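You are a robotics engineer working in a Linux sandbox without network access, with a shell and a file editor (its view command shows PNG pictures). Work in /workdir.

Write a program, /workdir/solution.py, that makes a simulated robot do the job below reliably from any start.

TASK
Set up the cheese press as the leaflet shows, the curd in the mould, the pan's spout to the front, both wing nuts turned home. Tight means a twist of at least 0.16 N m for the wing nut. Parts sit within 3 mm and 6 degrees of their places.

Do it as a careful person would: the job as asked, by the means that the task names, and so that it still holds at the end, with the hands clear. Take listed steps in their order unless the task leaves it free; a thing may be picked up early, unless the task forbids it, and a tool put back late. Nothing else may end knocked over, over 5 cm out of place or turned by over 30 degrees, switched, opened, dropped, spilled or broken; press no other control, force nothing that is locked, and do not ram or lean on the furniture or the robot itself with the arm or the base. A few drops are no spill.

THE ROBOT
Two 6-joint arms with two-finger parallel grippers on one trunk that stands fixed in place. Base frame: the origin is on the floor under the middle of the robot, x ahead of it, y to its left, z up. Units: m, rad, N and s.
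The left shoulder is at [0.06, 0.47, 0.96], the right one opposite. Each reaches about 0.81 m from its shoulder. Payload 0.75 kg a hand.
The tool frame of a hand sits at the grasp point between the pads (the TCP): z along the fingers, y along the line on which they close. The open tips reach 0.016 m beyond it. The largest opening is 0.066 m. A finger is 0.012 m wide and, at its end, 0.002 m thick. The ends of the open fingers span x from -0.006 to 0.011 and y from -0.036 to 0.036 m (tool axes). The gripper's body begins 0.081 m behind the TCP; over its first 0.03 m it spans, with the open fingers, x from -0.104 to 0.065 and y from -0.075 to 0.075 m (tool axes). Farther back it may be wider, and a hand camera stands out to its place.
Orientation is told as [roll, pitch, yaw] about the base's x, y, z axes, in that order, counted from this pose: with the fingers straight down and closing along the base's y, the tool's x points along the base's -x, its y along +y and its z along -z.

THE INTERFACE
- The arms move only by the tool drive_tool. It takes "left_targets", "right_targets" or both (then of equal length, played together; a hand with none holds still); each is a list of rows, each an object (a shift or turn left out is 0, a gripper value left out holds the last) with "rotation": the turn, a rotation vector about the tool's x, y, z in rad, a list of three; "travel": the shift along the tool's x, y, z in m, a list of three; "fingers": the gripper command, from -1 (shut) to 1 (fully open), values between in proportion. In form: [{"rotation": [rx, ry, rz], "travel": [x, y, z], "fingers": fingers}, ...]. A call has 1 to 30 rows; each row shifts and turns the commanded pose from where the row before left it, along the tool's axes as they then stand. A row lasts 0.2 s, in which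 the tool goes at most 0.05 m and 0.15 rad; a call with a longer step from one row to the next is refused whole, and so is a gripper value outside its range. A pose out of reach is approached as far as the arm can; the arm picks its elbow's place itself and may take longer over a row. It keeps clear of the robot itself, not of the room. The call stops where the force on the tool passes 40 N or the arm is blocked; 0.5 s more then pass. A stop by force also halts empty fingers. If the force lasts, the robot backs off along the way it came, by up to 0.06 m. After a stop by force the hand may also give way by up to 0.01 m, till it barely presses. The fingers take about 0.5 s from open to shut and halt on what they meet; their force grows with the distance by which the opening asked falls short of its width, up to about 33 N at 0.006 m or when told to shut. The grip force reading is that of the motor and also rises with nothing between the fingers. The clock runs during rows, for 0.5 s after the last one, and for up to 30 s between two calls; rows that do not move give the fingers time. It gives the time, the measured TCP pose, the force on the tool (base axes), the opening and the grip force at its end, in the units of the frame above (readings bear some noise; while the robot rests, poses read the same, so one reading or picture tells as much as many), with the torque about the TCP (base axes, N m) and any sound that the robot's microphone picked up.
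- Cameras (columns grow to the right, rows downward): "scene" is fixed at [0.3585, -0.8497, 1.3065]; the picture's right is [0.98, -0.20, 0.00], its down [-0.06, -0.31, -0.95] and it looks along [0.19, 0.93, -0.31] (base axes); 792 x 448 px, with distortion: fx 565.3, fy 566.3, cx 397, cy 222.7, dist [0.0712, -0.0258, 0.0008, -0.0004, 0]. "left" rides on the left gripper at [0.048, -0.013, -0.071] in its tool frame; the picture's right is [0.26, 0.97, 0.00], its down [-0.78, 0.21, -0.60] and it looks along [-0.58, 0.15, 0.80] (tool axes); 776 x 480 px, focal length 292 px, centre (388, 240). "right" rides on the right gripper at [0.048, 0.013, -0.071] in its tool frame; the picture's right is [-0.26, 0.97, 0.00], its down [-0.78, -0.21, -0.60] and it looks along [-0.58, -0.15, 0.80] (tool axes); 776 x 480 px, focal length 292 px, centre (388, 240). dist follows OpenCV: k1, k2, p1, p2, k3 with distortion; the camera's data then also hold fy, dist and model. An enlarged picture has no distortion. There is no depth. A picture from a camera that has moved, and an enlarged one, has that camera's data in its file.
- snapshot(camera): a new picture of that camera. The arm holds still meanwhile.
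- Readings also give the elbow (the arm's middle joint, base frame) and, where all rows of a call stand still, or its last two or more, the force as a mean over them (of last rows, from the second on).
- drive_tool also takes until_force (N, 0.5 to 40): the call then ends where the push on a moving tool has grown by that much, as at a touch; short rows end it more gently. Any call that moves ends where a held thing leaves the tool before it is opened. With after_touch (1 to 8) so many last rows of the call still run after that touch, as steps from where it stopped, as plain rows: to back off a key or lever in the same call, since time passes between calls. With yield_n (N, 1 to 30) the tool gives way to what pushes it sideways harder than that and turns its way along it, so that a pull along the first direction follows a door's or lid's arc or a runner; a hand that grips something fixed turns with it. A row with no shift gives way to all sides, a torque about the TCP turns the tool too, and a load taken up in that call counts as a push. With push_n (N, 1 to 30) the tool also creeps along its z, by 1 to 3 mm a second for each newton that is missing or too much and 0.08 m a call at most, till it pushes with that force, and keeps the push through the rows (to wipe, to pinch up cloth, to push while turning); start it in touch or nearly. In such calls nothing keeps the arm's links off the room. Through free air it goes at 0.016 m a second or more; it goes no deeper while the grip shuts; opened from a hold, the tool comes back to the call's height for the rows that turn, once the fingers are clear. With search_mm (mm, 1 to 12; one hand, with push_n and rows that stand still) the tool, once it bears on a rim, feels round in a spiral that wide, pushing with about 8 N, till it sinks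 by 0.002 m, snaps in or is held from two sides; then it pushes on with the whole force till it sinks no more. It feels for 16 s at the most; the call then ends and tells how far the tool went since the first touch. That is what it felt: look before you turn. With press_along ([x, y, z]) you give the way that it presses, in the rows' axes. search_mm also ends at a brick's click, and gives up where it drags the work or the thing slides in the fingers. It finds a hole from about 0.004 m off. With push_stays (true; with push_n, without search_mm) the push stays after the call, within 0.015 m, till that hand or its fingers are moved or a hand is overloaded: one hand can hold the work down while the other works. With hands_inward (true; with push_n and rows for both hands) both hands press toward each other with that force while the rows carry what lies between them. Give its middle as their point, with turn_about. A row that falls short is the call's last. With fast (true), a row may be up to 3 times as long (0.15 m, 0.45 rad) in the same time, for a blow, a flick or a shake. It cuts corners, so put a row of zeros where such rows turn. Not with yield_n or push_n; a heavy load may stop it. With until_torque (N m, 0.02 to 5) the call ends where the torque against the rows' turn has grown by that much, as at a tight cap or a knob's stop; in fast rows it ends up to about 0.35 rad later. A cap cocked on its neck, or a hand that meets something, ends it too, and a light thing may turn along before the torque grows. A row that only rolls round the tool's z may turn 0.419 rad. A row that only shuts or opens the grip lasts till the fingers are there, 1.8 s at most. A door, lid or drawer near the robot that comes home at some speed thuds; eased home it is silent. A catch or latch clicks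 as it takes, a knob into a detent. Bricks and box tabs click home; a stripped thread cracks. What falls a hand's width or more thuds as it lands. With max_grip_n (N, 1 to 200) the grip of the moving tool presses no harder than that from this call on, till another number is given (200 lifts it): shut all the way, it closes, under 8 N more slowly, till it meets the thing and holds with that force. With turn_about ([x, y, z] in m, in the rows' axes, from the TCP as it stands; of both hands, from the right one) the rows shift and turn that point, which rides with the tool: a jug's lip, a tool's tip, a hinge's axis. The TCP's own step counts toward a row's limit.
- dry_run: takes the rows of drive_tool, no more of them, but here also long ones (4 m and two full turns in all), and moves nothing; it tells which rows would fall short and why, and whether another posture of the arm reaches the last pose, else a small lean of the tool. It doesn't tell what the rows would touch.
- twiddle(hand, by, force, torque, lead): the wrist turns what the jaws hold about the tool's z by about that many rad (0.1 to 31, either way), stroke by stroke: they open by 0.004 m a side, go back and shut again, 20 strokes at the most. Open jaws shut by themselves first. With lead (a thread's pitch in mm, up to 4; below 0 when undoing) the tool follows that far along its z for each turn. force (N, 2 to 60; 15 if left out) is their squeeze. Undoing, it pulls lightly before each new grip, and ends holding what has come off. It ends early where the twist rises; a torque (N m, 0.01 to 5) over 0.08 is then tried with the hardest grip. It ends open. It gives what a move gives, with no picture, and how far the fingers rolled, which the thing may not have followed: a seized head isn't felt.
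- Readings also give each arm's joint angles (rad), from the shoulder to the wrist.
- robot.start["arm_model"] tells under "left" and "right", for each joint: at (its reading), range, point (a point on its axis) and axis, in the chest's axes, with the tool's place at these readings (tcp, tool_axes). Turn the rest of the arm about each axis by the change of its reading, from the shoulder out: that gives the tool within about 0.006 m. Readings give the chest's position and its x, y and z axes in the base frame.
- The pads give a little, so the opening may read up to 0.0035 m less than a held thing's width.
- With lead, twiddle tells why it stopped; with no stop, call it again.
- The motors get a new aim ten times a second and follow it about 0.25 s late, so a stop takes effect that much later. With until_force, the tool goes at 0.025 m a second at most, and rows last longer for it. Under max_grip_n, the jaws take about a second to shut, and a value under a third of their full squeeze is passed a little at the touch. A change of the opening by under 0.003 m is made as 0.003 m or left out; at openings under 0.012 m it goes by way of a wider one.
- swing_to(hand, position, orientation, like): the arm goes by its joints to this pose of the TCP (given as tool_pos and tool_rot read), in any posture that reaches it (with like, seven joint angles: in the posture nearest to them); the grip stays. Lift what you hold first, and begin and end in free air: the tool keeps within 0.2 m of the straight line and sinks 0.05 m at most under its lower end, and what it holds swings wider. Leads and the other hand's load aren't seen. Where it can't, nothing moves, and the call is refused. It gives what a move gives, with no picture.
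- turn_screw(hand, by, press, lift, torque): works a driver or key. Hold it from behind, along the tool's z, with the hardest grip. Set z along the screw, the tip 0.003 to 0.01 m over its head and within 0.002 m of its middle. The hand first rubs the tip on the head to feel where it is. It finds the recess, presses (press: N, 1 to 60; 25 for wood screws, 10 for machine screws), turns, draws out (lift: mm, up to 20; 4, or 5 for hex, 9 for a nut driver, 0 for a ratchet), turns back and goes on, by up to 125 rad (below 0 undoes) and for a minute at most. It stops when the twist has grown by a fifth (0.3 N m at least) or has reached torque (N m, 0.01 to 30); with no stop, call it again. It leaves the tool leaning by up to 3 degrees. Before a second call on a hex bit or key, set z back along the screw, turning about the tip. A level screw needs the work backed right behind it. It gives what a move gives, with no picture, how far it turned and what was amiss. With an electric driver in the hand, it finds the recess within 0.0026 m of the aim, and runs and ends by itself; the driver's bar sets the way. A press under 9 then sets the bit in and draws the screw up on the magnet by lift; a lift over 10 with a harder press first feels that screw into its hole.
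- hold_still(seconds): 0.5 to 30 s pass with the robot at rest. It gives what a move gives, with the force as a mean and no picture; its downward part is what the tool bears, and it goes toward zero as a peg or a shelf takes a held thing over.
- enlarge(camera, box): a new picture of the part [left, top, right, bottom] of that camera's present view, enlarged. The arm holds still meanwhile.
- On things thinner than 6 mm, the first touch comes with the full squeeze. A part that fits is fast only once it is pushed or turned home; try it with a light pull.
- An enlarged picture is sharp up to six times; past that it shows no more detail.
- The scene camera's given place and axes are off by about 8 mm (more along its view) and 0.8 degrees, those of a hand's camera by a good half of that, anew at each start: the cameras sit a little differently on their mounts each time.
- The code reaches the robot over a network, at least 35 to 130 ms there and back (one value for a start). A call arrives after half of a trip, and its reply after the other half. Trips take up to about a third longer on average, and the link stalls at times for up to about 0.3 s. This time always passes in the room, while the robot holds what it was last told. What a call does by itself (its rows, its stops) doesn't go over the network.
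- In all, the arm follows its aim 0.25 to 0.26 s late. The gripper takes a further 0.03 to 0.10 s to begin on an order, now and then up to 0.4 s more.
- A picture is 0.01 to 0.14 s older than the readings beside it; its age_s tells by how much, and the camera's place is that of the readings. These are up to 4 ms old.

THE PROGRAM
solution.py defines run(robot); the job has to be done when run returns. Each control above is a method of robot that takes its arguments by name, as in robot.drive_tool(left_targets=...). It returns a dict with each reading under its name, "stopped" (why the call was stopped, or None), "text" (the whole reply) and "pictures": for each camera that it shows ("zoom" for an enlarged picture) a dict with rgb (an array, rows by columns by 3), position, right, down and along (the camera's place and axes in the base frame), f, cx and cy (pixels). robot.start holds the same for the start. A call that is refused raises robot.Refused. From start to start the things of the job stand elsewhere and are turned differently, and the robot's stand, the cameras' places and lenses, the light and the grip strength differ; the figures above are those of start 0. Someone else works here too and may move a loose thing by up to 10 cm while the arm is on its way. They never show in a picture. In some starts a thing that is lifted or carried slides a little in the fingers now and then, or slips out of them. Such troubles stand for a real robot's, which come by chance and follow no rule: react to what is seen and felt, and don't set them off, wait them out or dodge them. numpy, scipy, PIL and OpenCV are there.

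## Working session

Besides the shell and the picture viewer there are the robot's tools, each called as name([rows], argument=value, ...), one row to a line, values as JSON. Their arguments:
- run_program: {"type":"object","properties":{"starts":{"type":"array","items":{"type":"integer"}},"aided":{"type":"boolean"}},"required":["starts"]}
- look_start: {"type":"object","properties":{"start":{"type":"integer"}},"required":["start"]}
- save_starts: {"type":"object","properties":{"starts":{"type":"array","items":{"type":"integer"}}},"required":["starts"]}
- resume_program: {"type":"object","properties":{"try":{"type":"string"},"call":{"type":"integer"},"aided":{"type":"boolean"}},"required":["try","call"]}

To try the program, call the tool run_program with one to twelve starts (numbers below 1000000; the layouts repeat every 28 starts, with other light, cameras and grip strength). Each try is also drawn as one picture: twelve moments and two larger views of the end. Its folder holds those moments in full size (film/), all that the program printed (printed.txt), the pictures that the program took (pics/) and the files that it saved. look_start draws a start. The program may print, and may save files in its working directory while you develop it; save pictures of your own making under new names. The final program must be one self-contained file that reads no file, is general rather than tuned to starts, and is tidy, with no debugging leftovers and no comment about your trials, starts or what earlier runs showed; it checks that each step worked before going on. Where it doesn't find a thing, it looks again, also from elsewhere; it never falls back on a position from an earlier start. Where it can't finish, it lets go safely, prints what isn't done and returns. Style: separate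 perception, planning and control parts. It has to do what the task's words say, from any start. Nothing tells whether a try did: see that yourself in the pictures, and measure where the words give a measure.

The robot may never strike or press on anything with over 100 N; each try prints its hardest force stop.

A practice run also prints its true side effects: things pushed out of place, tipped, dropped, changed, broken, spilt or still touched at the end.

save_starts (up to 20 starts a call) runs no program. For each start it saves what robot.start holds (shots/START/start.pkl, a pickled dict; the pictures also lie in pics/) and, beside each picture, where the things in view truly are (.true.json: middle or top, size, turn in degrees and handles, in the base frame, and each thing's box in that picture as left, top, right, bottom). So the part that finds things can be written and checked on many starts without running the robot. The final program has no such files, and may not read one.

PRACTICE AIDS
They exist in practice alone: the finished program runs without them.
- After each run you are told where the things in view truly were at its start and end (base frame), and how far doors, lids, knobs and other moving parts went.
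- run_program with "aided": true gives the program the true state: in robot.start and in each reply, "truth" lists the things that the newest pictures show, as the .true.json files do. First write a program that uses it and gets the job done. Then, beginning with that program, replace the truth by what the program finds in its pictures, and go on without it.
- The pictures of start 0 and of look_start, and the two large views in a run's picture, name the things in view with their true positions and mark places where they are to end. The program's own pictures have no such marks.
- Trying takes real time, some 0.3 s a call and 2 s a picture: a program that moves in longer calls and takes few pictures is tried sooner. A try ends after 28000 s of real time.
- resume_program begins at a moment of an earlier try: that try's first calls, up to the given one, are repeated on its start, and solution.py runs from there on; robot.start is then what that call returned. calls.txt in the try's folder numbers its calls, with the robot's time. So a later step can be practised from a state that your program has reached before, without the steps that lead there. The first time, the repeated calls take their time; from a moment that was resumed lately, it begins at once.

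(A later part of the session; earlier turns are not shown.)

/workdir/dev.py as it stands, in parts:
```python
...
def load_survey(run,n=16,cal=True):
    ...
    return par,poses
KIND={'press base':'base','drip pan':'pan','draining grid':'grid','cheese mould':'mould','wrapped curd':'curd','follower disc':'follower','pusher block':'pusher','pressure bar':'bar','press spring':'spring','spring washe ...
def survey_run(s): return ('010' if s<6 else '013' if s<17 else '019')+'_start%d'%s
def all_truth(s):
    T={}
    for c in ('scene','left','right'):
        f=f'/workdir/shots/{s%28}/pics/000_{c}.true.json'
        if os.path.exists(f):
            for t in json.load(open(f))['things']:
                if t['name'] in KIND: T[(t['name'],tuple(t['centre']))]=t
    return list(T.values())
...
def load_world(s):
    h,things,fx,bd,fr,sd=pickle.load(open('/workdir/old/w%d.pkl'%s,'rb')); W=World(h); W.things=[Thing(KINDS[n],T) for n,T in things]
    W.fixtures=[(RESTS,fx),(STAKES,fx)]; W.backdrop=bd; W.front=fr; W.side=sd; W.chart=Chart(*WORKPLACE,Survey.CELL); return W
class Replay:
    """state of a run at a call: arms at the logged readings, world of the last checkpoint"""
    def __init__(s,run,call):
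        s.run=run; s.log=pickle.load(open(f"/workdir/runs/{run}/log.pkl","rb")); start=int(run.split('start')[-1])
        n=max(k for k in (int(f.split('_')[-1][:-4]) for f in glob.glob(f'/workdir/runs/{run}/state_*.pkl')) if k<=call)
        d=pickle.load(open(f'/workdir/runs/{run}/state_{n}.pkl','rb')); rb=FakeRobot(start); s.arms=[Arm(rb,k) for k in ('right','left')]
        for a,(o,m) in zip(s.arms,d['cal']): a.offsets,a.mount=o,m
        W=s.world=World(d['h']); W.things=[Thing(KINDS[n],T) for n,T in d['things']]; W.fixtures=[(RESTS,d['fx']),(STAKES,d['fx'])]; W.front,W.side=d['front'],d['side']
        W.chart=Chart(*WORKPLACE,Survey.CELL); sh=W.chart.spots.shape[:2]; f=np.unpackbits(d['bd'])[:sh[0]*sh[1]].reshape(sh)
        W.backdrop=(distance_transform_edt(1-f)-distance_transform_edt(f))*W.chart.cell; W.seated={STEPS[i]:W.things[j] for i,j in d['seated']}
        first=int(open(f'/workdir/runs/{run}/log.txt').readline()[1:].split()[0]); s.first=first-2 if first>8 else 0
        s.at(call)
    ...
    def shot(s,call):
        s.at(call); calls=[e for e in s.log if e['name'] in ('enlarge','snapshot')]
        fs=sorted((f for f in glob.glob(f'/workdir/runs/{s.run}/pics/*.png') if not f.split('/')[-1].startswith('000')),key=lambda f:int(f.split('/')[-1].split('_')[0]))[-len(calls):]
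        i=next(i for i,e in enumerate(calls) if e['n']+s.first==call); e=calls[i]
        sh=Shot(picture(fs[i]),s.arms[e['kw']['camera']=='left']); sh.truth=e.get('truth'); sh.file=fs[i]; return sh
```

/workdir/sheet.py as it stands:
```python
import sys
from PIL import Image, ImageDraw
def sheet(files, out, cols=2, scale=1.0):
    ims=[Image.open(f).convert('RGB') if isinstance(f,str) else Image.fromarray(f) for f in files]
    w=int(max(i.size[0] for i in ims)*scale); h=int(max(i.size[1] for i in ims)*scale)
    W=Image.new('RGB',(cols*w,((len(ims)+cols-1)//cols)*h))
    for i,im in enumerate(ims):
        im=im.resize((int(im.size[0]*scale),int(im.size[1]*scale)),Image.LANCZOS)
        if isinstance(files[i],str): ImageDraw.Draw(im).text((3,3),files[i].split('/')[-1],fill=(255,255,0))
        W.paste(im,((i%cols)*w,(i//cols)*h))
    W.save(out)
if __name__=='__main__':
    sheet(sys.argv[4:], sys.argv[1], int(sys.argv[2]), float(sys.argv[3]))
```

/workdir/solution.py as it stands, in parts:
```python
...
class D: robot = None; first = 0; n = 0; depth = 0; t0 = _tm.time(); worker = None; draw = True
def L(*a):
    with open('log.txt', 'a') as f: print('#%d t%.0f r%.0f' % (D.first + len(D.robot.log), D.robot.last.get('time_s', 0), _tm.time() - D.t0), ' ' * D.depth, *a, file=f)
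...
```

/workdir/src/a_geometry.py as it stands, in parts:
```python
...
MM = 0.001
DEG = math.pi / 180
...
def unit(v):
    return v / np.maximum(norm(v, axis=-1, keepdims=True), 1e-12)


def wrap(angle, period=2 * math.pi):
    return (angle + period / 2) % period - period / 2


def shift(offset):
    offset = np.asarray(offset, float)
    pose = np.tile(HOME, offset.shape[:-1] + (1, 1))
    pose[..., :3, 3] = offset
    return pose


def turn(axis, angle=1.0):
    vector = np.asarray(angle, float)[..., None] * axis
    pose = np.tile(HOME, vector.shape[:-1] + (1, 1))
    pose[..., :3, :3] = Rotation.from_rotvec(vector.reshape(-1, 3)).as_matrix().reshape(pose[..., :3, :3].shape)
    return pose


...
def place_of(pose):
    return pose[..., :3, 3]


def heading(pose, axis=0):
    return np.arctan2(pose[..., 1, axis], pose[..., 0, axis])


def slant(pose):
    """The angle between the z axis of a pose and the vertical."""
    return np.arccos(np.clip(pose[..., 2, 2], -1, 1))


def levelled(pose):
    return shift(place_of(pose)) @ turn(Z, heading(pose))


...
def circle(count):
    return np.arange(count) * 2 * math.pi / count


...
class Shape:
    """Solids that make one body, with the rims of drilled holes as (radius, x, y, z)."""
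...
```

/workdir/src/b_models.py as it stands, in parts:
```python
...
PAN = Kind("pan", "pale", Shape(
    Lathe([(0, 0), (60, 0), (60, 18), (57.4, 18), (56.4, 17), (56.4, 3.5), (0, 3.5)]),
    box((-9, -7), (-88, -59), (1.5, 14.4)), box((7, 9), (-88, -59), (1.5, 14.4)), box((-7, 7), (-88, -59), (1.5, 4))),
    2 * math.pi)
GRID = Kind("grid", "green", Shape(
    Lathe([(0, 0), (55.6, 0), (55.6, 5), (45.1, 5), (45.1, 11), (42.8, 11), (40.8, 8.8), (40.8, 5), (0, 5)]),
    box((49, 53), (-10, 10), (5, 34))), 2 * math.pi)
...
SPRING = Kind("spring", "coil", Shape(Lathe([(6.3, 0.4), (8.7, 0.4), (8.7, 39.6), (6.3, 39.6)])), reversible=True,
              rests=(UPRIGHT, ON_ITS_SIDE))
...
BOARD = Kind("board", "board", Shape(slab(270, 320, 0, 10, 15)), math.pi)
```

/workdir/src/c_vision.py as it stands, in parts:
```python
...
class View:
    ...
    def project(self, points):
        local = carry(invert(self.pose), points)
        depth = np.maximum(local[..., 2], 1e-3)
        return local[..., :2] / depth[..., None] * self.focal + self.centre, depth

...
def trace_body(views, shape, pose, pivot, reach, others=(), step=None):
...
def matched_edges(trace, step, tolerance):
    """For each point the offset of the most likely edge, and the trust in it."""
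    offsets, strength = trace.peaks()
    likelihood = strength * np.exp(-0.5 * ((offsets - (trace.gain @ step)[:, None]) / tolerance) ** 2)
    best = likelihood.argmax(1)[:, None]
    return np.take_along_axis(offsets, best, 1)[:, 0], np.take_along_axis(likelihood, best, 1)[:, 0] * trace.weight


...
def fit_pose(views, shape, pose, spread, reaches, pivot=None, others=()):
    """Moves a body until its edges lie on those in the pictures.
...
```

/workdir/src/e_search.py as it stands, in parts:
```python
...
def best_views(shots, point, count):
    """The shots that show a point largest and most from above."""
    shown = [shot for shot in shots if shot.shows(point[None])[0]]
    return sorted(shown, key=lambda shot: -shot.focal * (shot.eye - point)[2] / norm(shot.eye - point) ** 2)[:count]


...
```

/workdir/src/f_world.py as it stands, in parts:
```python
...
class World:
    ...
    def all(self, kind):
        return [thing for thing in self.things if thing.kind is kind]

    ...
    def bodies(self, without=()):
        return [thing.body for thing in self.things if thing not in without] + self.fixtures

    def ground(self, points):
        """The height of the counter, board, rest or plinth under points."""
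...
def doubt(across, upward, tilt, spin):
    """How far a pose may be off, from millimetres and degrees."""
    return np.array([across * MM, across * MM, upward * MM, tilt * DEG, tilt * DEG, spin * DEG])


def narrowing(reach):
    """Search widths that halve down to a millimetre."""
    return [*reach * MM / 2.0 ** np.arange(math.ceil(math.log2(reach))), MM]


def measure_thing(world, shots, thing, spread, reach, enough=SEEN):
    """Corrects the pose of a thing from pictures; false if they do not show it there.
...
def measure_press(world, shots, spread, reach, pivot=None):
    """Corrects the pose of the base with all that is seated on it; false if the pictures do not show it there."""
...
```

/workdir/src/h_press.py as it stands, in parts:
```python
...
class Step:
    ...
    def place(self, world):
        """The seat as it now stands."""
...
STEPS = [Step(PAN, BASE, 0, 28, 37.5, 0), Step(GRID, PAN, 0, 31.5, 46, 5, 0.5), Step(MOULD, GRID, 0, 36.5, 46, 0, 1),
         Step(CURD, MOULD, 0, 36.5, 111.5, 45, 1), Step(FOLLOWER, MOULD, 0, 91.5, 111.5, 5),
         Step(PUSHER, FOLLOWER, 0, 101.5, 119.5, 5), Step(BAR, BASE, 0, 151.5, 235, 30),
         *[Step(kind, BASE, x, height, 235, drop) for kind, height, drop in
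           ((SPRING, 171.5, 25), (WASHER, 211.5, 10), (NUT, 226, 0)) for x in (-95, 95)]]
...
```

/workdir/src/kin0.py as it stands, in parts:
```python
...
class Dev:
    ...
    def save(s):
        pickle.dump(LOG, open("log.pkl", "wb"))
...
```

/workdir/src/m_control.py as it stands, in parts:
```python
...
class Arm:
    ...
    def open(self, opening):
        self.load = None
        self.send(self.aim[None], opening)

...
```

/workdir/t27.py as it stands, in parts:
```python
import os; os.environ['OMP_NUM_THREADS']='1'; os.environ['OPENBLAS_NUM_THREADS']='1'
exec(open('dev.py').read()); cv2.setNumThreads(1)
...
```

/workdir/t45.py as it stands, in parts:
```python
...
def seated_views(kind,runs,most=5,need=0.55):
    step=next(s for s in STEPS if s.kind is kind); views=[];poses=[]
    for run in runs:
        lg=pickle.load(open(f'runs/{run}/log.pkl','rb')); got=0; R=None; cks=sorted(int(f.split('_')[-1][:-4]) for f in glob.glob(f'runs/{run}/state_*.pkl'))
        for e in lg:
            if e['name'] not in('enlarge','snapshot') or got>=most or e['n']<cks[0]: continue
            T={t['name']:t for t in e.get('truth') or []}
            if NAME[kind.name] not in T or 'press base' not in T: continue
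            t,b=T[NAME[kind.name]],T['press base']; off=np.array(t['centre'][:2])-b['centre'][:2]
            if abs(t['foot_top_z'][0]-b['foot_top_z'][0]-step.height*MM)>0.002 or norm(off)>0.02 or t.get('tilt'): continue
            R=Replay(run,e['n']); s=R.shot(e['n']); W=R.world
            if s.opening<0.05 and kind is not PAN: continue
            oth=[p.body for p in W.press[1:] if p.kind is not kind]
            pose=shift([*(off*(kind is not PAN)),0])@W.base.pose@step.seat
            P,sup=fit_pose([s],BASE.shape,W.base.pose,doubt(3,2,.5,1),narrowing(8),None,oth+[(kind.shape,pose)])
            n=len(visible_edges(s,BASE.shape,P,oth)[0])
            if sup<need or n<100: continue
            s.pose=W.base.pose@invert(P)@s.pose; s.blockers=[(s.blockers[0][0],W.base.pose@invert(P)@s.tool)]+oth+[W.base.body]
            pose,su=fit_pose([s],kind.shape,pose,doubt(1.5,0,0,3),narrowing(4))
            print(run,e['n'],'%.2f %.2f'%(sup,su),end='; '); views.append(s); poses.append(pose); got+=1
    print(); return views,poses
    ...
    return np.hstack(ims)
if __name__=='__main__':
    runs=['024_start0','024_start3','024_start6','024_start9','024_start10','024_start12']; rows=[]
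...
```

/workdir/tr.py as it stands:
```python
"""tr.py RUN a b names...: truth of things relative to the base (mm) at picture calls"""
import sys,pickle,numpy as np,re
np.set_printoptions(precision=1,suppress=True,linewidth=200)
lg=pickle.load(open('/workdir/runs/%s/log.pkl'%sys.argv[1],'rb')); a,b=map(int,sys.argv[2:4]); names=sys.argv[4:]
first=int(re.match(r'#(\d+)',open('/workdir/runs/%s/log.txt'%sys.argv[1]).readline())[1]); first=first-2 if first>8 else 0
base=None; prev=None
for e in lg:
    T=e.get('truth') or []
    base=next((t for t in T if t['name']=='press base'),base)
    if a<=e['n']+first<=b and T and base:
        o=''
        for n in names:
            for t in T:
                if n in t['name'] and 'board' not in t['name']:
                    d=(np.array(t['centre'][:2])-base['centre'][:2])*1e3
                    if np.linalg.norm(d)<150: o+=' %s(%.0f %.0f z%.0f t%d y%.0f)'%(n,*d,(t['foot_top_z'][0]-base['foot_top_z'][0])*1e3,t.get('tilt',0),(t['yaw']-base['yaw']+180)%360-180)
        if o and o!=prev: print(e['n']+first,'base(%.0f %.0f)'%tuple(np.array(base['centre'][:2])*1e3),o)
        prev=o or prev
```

View /tmp/a.jpg

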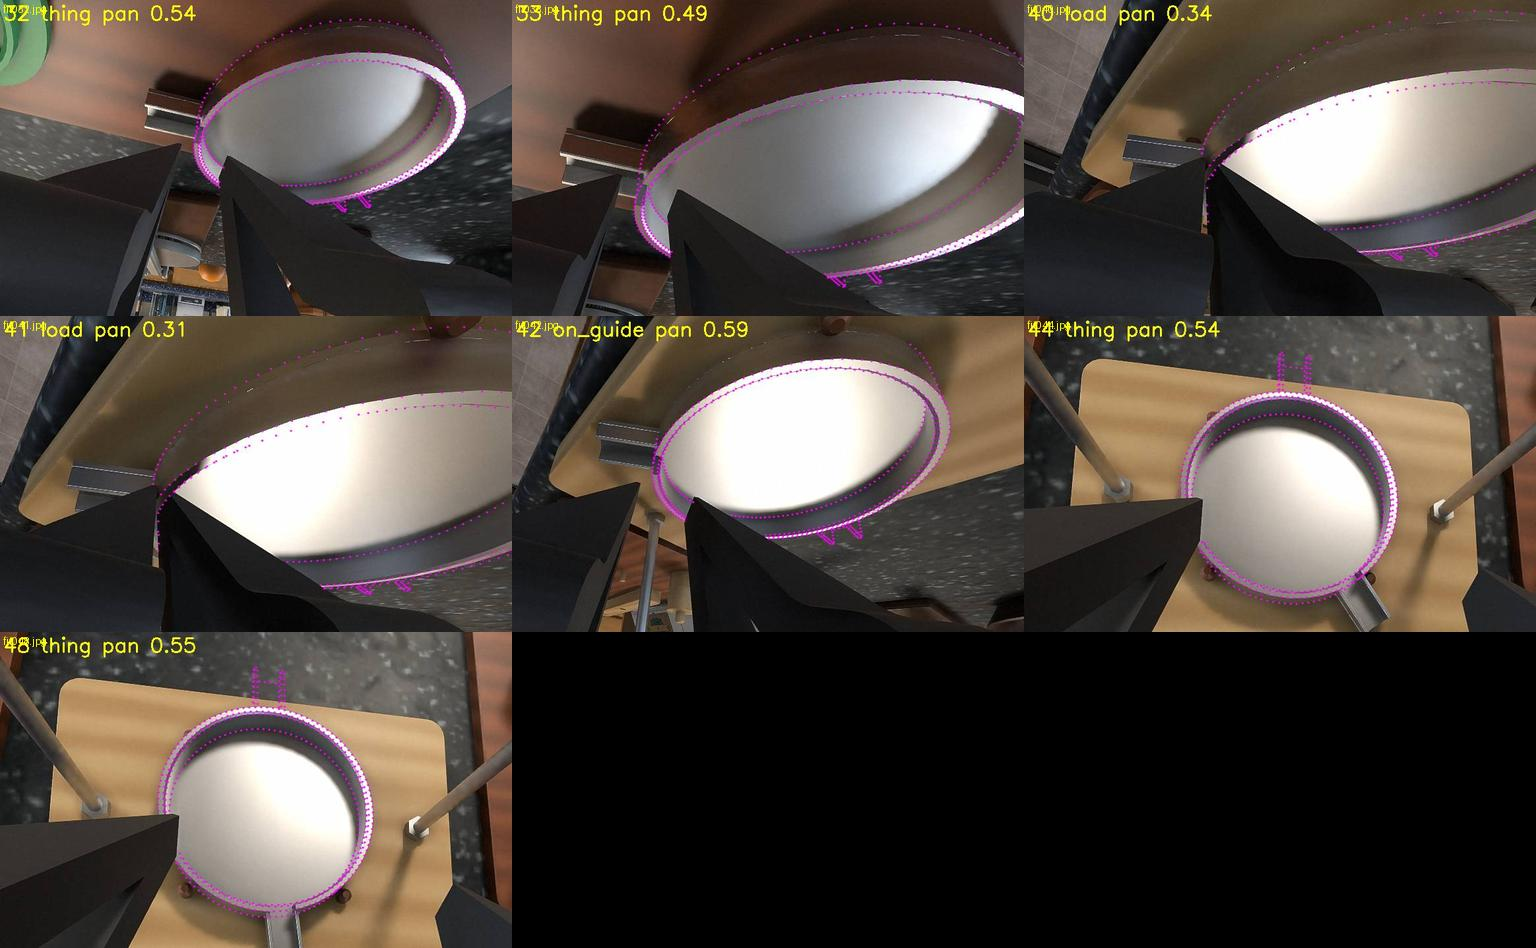

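```bash
cd /workdir && cat > t47.py <<'E'
import os; os.environ['OMP_NUM_THREADS']='1'; os.environ['OPENBLAS_NUM_THREADS']='1'
from dev import *
def scores(shots,thing,others,reach,n=240):
    feature = Shape(*thing.kind.shape.solids[1:]); out=[]
    for pose in thing.pose @ turn(Z, circle(n)):
        tr=trace_body(shots,feature,pose,pose,reach*MM,[(thing.kind.shape,pose),*others],2*MM)
        out.append(matched_edges(tr,np.zeros(6),1.2)[1].sum()/(tr.weight.sum()+10) if tr else 0)
    out=np.array(out); return (2*out+np.roll(out,1)+np.roll(out,-1))/4
def report(tag,shots,thing,others,true):
    o=tag
    for reach in (2,4):
        t=time.time(); sc=scores(shots,thing,others,reach); d=abs(wrap(heading(thing.pose)+circle(len(sc))-true*DEG))/DEG
        o+=' | r%d true %.2f false %.2f med %.2f err %.0f %.1fs'%(reach,sc[d<5].max(),sc[d>16].max(),np.median(sc),d[sc.argmax()],time.time()-t)
    print(o,flush=True)
if __name__=='__main__':
    R=Replay('025_start12',146); W=R.world; pan=W.all(PAN)[0]
    sh=[R.shot(e['n']) for e in R.log if 138<=e['n']<=146 and e['name']=='enlarge']; t=next(t for t in sh[-1].truth if t['name']=='drip pan')
    pan.pose=shift([.594,.371,.927])@turn(Z,1.); pan.pose,s=fit_pose(sh,PAN.shape,pan.pose,doubt(2,1,1,0),narrowing(4)); print(s)
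    report('again',sh,pan,W.bodies([pan,*W.all(BOARD)]),t['yaw'])
    for s in (0,3,6,9,10,12,15,21):
        run='025_start%d'%s; L=open(f'runs/{run}/log.txt').read().splitlines()
        for k,name in ((PAN,'drip pan'),(GRID,'draining grid')):
            i=next(i for i,l in enumerate(L) if 'align' in l and k.name in l); c=int(L[i+1][1:].split()[0]); R=Replay(run,c); W=R.world; sh=R.shot(c); th=W.all(k)[0]
            step=next(st for st in STEPS if st.kind is k); th.pose=step.place(W); W.seated[step]=th; measure_press(W,[sh],doubt(2,.7,0,1),6); measure_thing(W,[sh],th,doubt(2.5,0,0,0),7)
            report('align %d %s'%(s,k.name),[sh],th,W.bodies([th]),next(t for t in sh.truth if t['name']==name)['yaw'])
    for s in range(0,28,2):
        arms,shots,h=load_survey(survey_run(s)); W=load_world(s)
        for k,name in ((PAN,'drip pan'),):
            th=W.all(k)[0]; t=[t for t in all_truth(s) if t['name']==name]
            if t: report('survey %d %s'%(s,k.name),best_views(shots,th.centre,5),th,W.bodies([th,*W.all(BOARD)]),t[0]['yaw'])
E
python3 t47.py
```

```text
0.5225905120507843
again | r2 true 0.32 false 0.09 med 0.04 err 0 5.0s | r4 true 0.44 false 0.15 med 0.08 err 0 5.8s
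align 0 pan | r2 true 0.54 false 0.05 med 0.01 err 1 1.9s | r4 true 0.56 false 0.08 med 0.02 err 1 2.0s
align 0 grid | r2 true 0.39 false 0.23 med 0.08 err 1 2.0s | r4 true 0.54 false 0.32 med 0.15 err 1 2.0s
align 3 pan | r2 true 0.34 false 0.07 med 0.01 err 1 2.0s | r4 true 0.52 false 0.13 med 0.03 err 1 2.0s
align 3 grid | r2 true 0.46 false 0.22 med 0.08 err 1 1.9s | r4 true 0.61 false 0.35 med 0.17 err 1 1.9s
align 6 pan | r2 true 0.41 false 0.04 med 0.00 err 1 2.1s | r4 true 0.51 false 0.08 med 0.02 err 1 2.2s
align 6 grid | r2 true 0.34 false 0.28 med 0.13 err 1 2.0s | r4 true 0.54 false 0.43 med 0.25 err 0 2.0s
align 9 pan | r2 true 0.36 false 0.05 med 0.01 err 2 2.0s | r4 true 0.41 false 0.09 med 0.02 err 2 2.2s
align 9 grid | r2 true 0.28 false 0.24 med 0.11 err 2 1.9s | r4 true 0.52 false 0.39 med 0.20 err 2 2.0s
align 10 pan | r2 true 0.37 false 0.06 med 0.01 err 0 1.9s | r4 true 0.41 false 0.12 med 0.03 err 0 2.0s
align 10 grid | r2 true 0.45 false 0.28 med 0.08 err 0 2.1s | r4 true 0.58 false 0.42 med 0.18 err 0 2.0s
align 12 pan | r2 true 0.23 false 0.12 med 0.01 err 3 2.0s | r4 true 0.39 false 0.19 med 0.03 err 1 2.1s
align 12 grid | r2 true 0.30 false 0.22 med 0.09 err 1 2.4s | r4 true 0.51 false 0.32 med 0.18 err 1 2.1s
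align 15 pan | r2 true 0.15 false 0.12 med 0.01 err 1 2.1s | r4 true 0.29 false 0.22 med 0.04 err 1 2.2s
align 15 grid | r2 true 0.34 false 0.21 med 0.10 err 0 1.8s | r4 true 0.50 false 0.32 med 0.21 err 0 2.1s
align 21 pan | r2 true 0.14 false 0.06 med 0.01 err 0 2.0s | r4 true 0.33 false 0.12 med 0.03 err 0 2.1s
align 21 grid | r2 true 0.39 false 0.22 med 0.10 err 0 2.2s | r4 true 0.49 false 0.29 med 0.19 err 0 2.1s
survey 0 pan | r2 true 0.43 false 0.12 med 0.05 err 0 7.6s | r4 true 0.43 false 0.12 med 0.05 err 0 6.0s
survey 2 pan | r2 true 0.45 false 0.12 med 0.03 err 0 5.8s | r4 true 0.45 false 0.12 med 0.03 err 0 5.7s
survey 4 pan | r2 true 0.45 false 0.08 med 0.04 err 0 6.0s | r4 true 0.45 false 0.08 med 0.04 err 0 6.8s
survey 6 pan | r2 true 0.36 false 0.08 med 0.01 err 1 3.8s | r4 true 0.36 false 0.08 med 0.01 err 1 3.7s
survey 8 pan | r2 true 0.50 false 0.18 med 0.04 err 2 5.8s | r4 true 0.50 false 0.18 med 0.04 err 2 6.2s
survey 10 pan | r2 true 0.49 false 0.12 med 0.04 err 1 3.2s | r4 true 0.49 false 0.12 med 0.04 err 1 3.4s
survey 12 pan | r2 true 0.51 false 0.21 med 0.09 err 1 5.9s | r4 true 0.51 false 0.21 med 0.09 err 1 5.3s
survey 14 pan | r2 true 0.34 false 0.11 med 0.04 err 2 6.5s | r4 true 0.34 false 0.11 med 0.04 err 2 7.0s
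survey 16 pan | r2 true 0.38 false 0.10 med 0.03 err 1 3.5s | r4 true 0.38 false 0.10 med 0.03 err 1 3.7s
survey 18 pan | r2 true 0.53 false 0.15 med 0.04 err 1 4.5s | r4 true 0.53 false 0.15 med 0.04 err 1 5.1s
survey 20 pan | r2 true 0.43 false 0.13 med 0.03 err 0 6.1s | r4 true 0.43 false 0.13 med 0.03 err 0 5.4s
survey 22 pan | r2 true 0.48 false 0.09 med 0.04 err 1 3.5s | r4 true 0.48 false 0.09 med 0.04 err 1 3.4s
survey 24 pan | r2 true 0.52 false 0.12 med 0.05 err 1 5.2s | r4 true 0.52 false 0.12 med 0.05 err 1 5.4s
survey 26 pan | r2 true 0.40 false 0.13 med 0.04 err 1 5.9s | r4 true 0.40 false 0.13 med 0.04 err 1 6.0s
```

```bash
cd /workdir && python3 lg.py 025_start12 359 410 -a | cut -c1-140 | grep -v settle; python3 tr.py 025_start12 359 410 spring; python3 sheet.py /tmp/a.jpg 3 0.66 $(for i in $(grep -E "^#(36[0-9]|37[0-9]|38[0-9]) .*fit[0-9]+ " runs/025_start12/log.txt | sed -E 's/.* fit([0-9]+) .*/\1/' | head -15 | tail -12); do printf "runs/025_start12/fit%03d.jpg " $i; done)
```

```text
  f141 o bar .87 0.9 -1.6 1.2 | -0 -0 0
#359 t558 r909 fit step7:spring
#359 t558 r909 plan_transfer -> [<right lean 30 az 30 at [361 -219 925] c0.0> <right lean 30 az 40 at [374 -121 1087] c0.2 FINAL>] 0s
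#359 t558 r909 take spring[361 -219 945] t0 <right lean 30 az 30 at [361 -219 925] c0.0>
  f142 t spring .50 3.6 1.8 -4.1 | -1 0 -12
  f143 t spring .51 0.0 -1.2 0.8 | -0 0 -0
#369 t574 r927 shut -> 15.9 F [1.7 2.6 0.3]
  f144 l spring .52 -1.8 -0.6 1.3 | 0 -2 -0
#371 t575 r933 plan_transfer -> [<right lean 28 az 40 at [374 -121 1087] c0.1 FINAL>] 0s
#371 t575 r933 insert step7:spring <right lean 28 az 40 at [374 -121 1087] c0.1 FINAL>
  f145 l spring .53 -0.1 0.0 0.2 | 0 0 -0
  f146 p press .63 -0.5 -0.6 0.5 | 0 0 -0
  f147 p press .63 -0.0 0.0 0.0 | 0 0 -0
  f148 l spring .51 0.1 0.1 -0.0 | 0 0 -0
  f149 p press .56 0.2 0.0 -0.3 | 0 0 0
  f150 p press .47 0.0 -0.0 -0.2 | -0 0 0
  f151 l spring .45 -0.1 0.1 0.2 | 0 0 -0
  f152 l spring .46 3.1 1.1 -4.8 | 3 -23 -1
  f153 p press .58 0.1 0.2 -0.0 | 0 0 0
  f154 p press .66 0.0 -0.0 0.1 | -0 -0 -0
  f155 l spring .50 -0.1 0.0 0.3 | -0 0 0
  f156 l spring .45 0.0 0.0 0.1 | 0 0 -0
  f157 p press .59 -0.1 -0.0 -0.1 | 0 0 0
  f158 p press .65 0.3 -0.4 -0.5 | -0 0 0
  f159 l spring .50 -0.1 0.1 0.2 | 0 0 -0
  f160 l spring .46 -0.1 0.1 0.3 | -0 0 0
  f161 p press .59 -0.2 0.5 0.4 | 0 0 0
  f162 p press .67 0.0 -0.0 0.0 | -0 -0 -0
  f163 l spring .51 0.0 0.0 0.1 | 0 0 -0
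  f164 l spring .49 -0.1 0.1 0.2 | 0 0 -0
  f165 p press .59 -0.1 -0.0 0.1 | 0 0 0
  f166 p press .66 0.0 -0.0 -0.1 | -0 -0 -0
  f167 l spring .50 -0.0 0.1 0.2 | 0 0 -0
  f168 l spring .47 -0.0 0.0 0.2 | 0 0 -0
  f169 p press .59 0.0 0.1 0.1 | 0 0 -0
  f170 p press .66 0.0 -0.0 0.1 | -0 -0 -0
  f171 l spring .50 0.1 0.0 0.1 | 0 0 -0
#406 t613 r1011 !! insert Trouble the spring does not go in
#406 t613 r1011 fit step7:spring
#406 t613 r1011 plan_transfer -> [<right lean 28 az 40 at [373 -121 1087] c0.1 FINAL>] 0s
#406 t613 r1011 insert step7:spring <right lean 28 az 40 at [373 -121 1087] c0.1 FINAL>
  f172 l spring .52 -0.0 0.1 0.1 | 0 -0 -0
  f173 p press .64 -0.1 -0.0 0.6 | 0 0 -0
  f174 p press .64 -0.0 0.0 0.0 | 0 -0 -0
  f175 l spring .48 0.2 0.0 -0.1 | 0 0 -0
  f176 p press .54 0.1 -0.4 -0.3 | 0 0 0
  f177 p press .49 0.1 -0.0 -0.2 | -0 0 0
372 base(377 -22)  spring(-60 -97 z260 t1 y160)
374 base(377 -22)  spring(-9 -146 z258 t1 y160)
376 base(377 -22)  spring(-11 -96 z255 t1 y160)
377 base(377 -22)  spring(-9 -97 z242 t1 y160)
378 base(377 -22)  spring(-11 -97 z242 t1 y160)
379 base(377 -22)  spring(-10 -98 z243 t1 y160)
381 base(377 -22)  spring(-12 -98 z235 t1 y160)
383 base(377 -22)  spring(-11 -98 z248 t0 y160)
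384 base(377 -22)  spring(-12 -98 z242 t1 y160)
385 base(377 -22)  spring(-11 -98 z245 t0 y160)
387 base(377 -22)  spring(-11 -99 z235 t1 y160)
389 base(377 -22)  spring(-11 -98 z248 t0 y160)
390 base(377 -22)  spring(-11 -97 z243 t1 y160)
392 base(377 -22)  spring(-12 -97 z235 t0 y159)
394 base(377 -22)  spring(-10 -98 z248 t0 y159)
395 base(377 -22)  spring(-11 -99 z243 t1 y159)
396 base(377 -22)  spring(-12 -99 z244 t0 y159)
397 base(377 -22)  spring(-12 -99 z243 t0 y159)
398 base(377 -22)  spring(-13 -99 z235 t0 y160)
400 base(377 -22)  spring(-11 -98 z249 t0 y159)
401 base(377 -22)  spring(-9 -99 z243 t1 y159)
402 base(377 -22)  spring(-10 -99 z243 t1 y159)
403 base(377 -22)  spring(-10 -99 z235 t1 y160)
405 base(377 -22)  spring(-12 -97 z249 t0 y160)
406 base(377 -22)  spring(-11 -98 z257 t0 y160)
407 base(377 -22)  spring(-57 -71 z256 t1 y160)
409 base(377 -22)  spring(-9 -147 z259 t1 y160)
```

View /tmp/a.jpg

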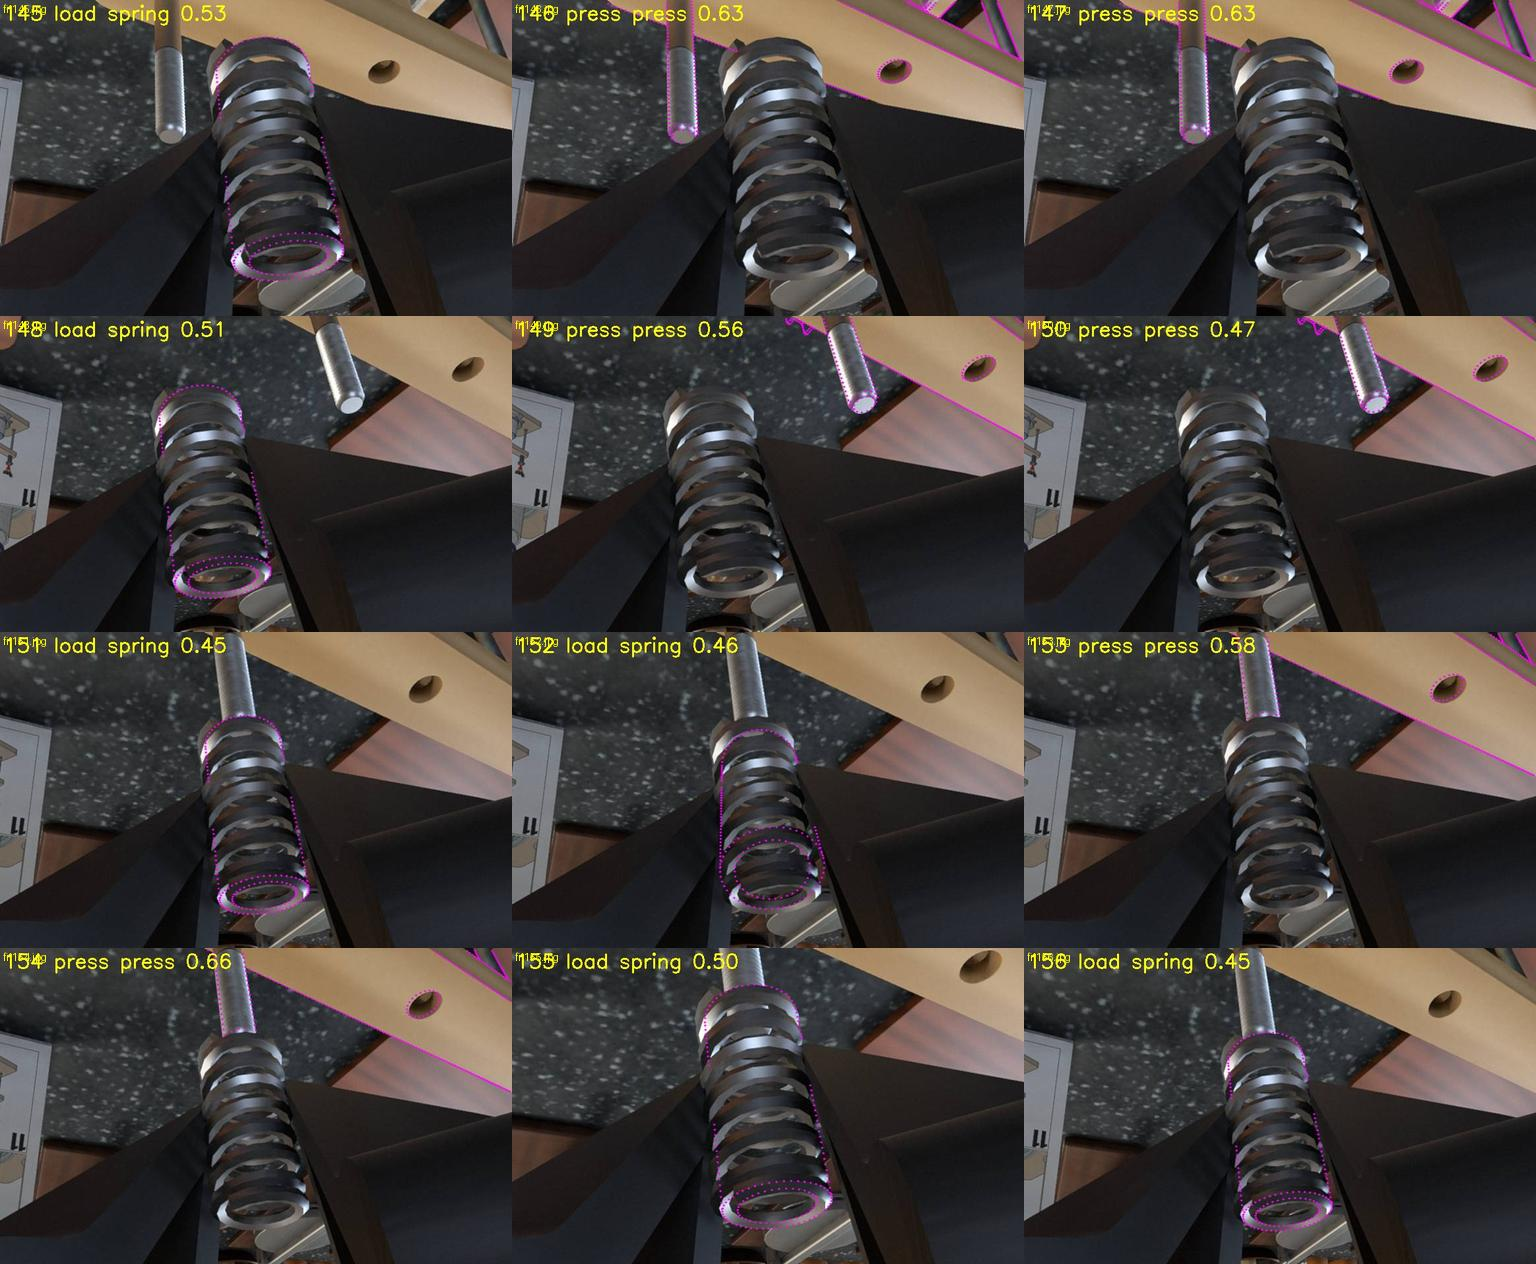

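```bash
cd /workdir && cat > t48.py <<'E'
from dev import *
def views_of(run,what):
    L=open(f'runs/{run}/log.txt').read().splitlines()
    return sorted(set(int(l[1:].split()[0]) for l in L if what in l))
if __name__=='__main__':
    ims=[]
    for run,k in (('025_start12',1),('025_start0',1),('025_start6',1),('025_start21',1),('025_start10',1),('025_start3',1)):
        c=views_of(run,'thing spring')[k]; R=Replay(run,c); s=R.shot(c); t=min((t for t in s.truth if t['name']=='press spring'),key=lambda t:norm(s.eye-t['centre'])); print(run,c,t,s.file)
        ims.append(s.rgb[:,128:648])
    Image.fromarray(np.vstack([np.hstack(ims[:3]),np.hstack(ims[3:])])).save('/tmp/b.jpg',quality=90)
E
python3 t48.py
```

```text
025_start12 365 {'name': 'press spring', 'centre': [0.36, -0.215, 0.945], 'size': [0.018, 0.018, 0.04], 'yaw': -136.0, 'tilt': 0, 'foot_top_z': [0.925, 0.965]} /workdir/runs/025_start12/pics/408_zoom.png
025_start0 295 {'name': 'press spring', 'centre': [0.414, -0.193, 0.935], 'size': [0.018, 0.018, 0.04], 'yaw': 90.0, 'tilt': 0, 'foot_top_z': [0.915, 0.955]} /workdir/runs/025_start0/pics/336_zoom.png
025_start6 442 {'name': 'press spring', 'centre': [0.517, -0.288, 0.945], 'size': [0.018, 0.018, 0.04], 'yaw': -89.0, 'tilt': 0, 'foot_top_z': [0.925, 0.965]} /workdir/runs/025_start6/pics/489_zoom.png
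025_start21 374 {'name': 'press spring', 'centre': [0.396, -0.168, 0.945], 'size': [0.018, 0.018, 0.04], 'yaw': 168.0, 'tilt': 0, 'foot_top_z': [0.925, 0.965]} /workdir/runs/025_start21/pics/419_zoom.png
025_start10 12 {'name': 'press spring', 'centre': [0.348, -0.02, 0.935], 'size': [0.018, 0.018, 0.04], 'yaw': 150.0, 'tilt': 0, 'foot_top_z': [0.915, 0.955]} /workdir/runs/025_start10/pics/015_zoom.png
025_start3 291 {'name': 'press spring', 'centre': [0.577, -0.228, 0.945], 'size': [0.018, 0.018, 0.04], 'yaw': 80.0, 'tilt': 0, 'foot_top_z': [0.925, 0.965]} /workdir/runs/025_start3/pics/330_zoom.png
```

View /tmp/b.jpg

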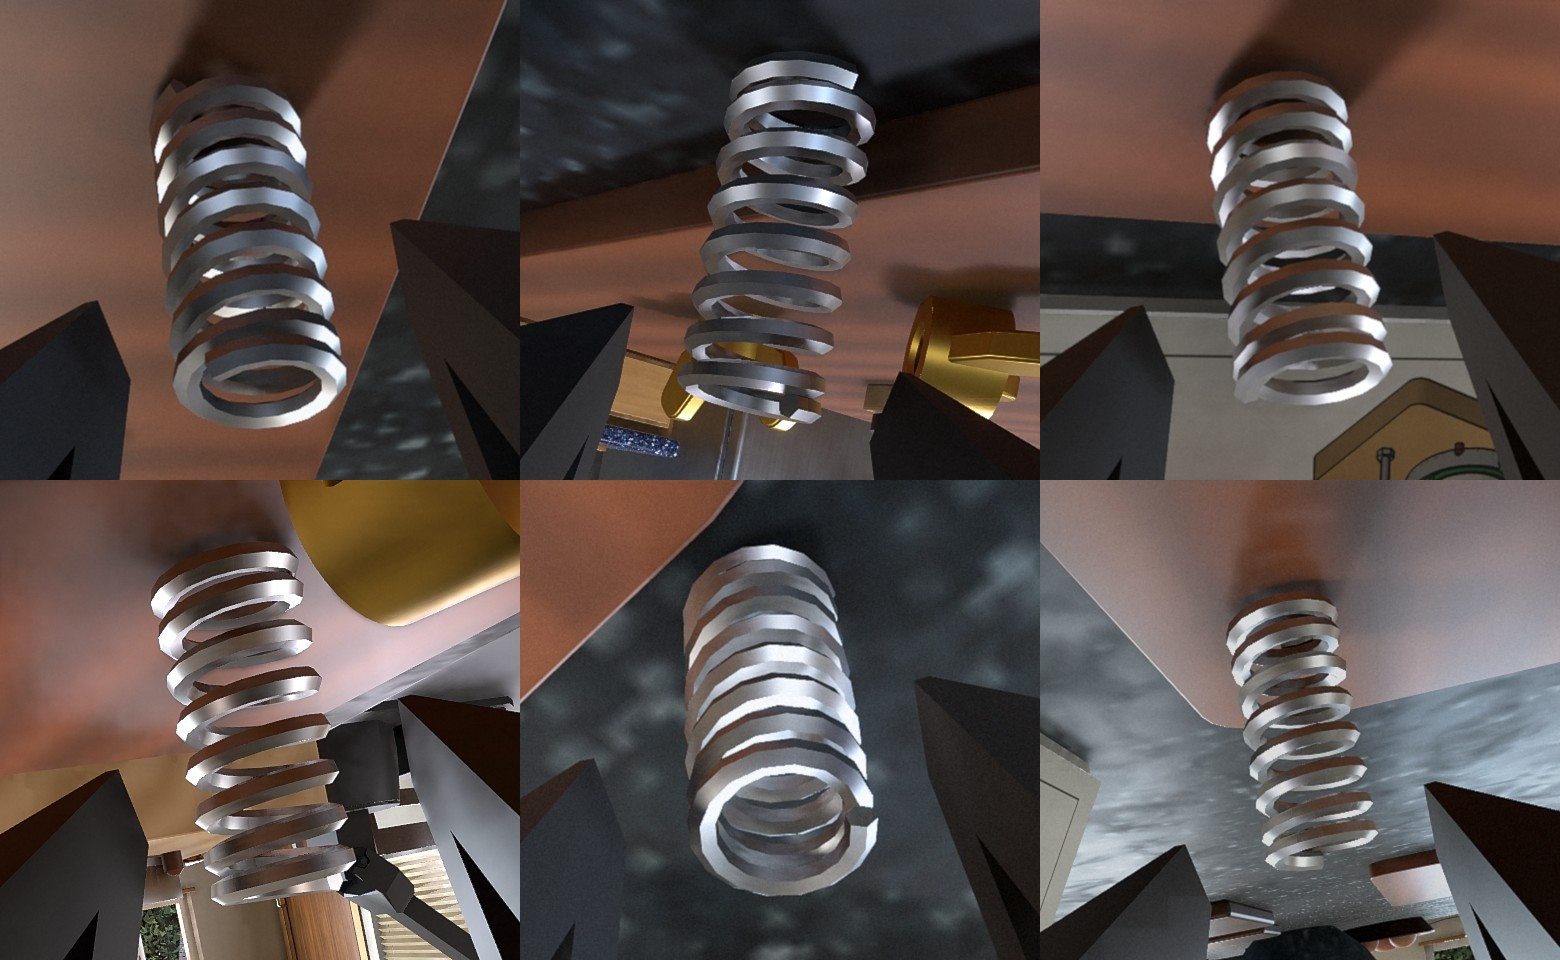

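```bash
cd /workdir && cat > t49.py <<'E'
from t48 import *
class Coil(Lathe):
    def __init__(s,R=7.7,w=1.3,h=1.3,z0=1.3,p0=2.7,a=1.0,n=8,hand=1):
        super().__init__([(R-w-0.2,z0),(R-w+0.5,z0+0.5),(R-w+0.5,40-z0-1.5),(R-w-0.2,40-z0-1.5)]); s.p=(R,w,h,z0,p0,a,n,hand); s.centre=np.array([0,0,.02]); s.radius=.022
    def edges(s,eye,step):
        R,w,h,z0,p0,a,n,hand=s.p; t=np.linspace(0,n,160); z=np.interp(t,[0,a,n-a,n],[z0,z0+p0*a,40-z0-p0*a,40-z0])
        out=np.stack([np.cos(2*np.pi*t),hand*np.sin(2*np.pi*t),0*t],1); P=[];D=[]
        for dr,dz in ((w,0),(0,h),(0,-h),(-w,0)):
            p=((R+dr)*out+np.outer(z+dz,Z))*MM; d=unit(np.gradient(p,axis=0)); v=eye-(R*out+np.outer(z,Z))*MM if not hasattr(s,'fix') else 0
            vr,vz=(v*out).sum(1),v[:,2]; ok=(np.sign(dr)*vr+np.sign(dz)*vz)>-(abs(vz) if dr else abs(vr))
            P.append(p[ok]);D.append(d[ok])
        return np.concatenate(P),np.concatenate(D)
def standing():
    V=[]
    for run in ('025_start12','025_start0','025_start6','025_start21','025_start10','025_start3'):
        for c in views_of(run,'thing spring')[:4]:
            R=Replay(run,c); s=R.shot(c); T=[t for t in s.truth if t['name']=='press spring']
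            th=min(R.world.all(SPRING),key=lambda t:norm(s.project(t.centre)[0]-[388,240])); t=min(T,key=lambda t:norm(th.centre-t['centre']))
            if norm(th.centre-t['centre'])<0.015 and not t['tilt']: V.append((run,c,s,th,t,R))
    return V
if __name__=='__main__':
    V=standing(); poses=[]
    for run,c,s,th,t,R in V:
        P=levelled(th.pose) if slant(th.pose)<1 else levelled(shift(th.centre-0.02*Z)); P[2,3]=R.world.ground(th.centre)[0]; o=[]
        for hand in (1,-1):
            C=Coil(hand=hand); fits=[fit_pose([s],C,shift([dx,dy,0])@P@turn(Z,a),doubt(2,1,1,10),narrowing(4)) for a in circle(8) for dx,dy in((0,0),(.003,0),(-.003,0),(0,.003),(0,-.003))]; b=max(fits,key=lambda f:f[1]); o.append(b)
        print(run,c,'%.2f %.2f'%(o[0][1],o[1][1]),(place_of(o[0][0])-place_of(P))*1e3,'yaw',round(wrap(heading(o[0][0])-t['yaw']*DEG)/DEG),round(wrap(heading(o[1][0])-t['yaw']*DEG)/DEG)); poses.append(o)
    pickle.dump(poses,open('/tmp/sp.pkl','wb'))
E
python3 t49.py
```

```text
025_start12 363 0.42 0.34 [ 1.72  0.59 -1.04] yaw -39 48
025_start12 365 0.43 0.37 [-0.27 -0.51  0.16] yaw 0 136
025_start0 293 0.45 0.27 [-0.66  0.23  0.79] yaw 1 -89
025_start0 295 0.50 0.34 [-0.63 -0.27  0.73] yaw 3 -91
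025_start6 440 0.38 0.32 [ 0.41 -0.85 -0.8 ] yaw -20 -155
025_start6 442 0.42 0.34 [ 2.58  0.43 -1.51] yaw -17 115
025_start6 459 0.51 0.44 [ 3.51 -0.64  0.86] yaw 179 -45
025_start21 372 0.41 0.30 [-0.29  0.23  0.31] yaw 56 56
025_start21 374 0.54 0.35 [ 0.19 -1.14  0.55] yaw 49 100
025_start10 10 0.47 0.43 [ 0.39 -0.2  -0.81] yaw -11 28
025_start10 12 0.45 0.40 [ 0.31 -0.47  0.04] yaw 29 81
025_start10 450 0.46 0.28 [-1.96 -0.33  0.19] yaw 28 121
025_start3 289 0.40 0.28 [-0.37 -4.26  0.55] yaw -83 -169
025_start3 291 0.39 0.32 [0.29 1.84 0.65] yaw 7 145
025_start3 293 0.48 0.35 [-0.04 -0.48  0.7 ] yaw 9 -122
025_start3 306 0.00 0.00 [0. 0. 0.] yaw -46 -46
```

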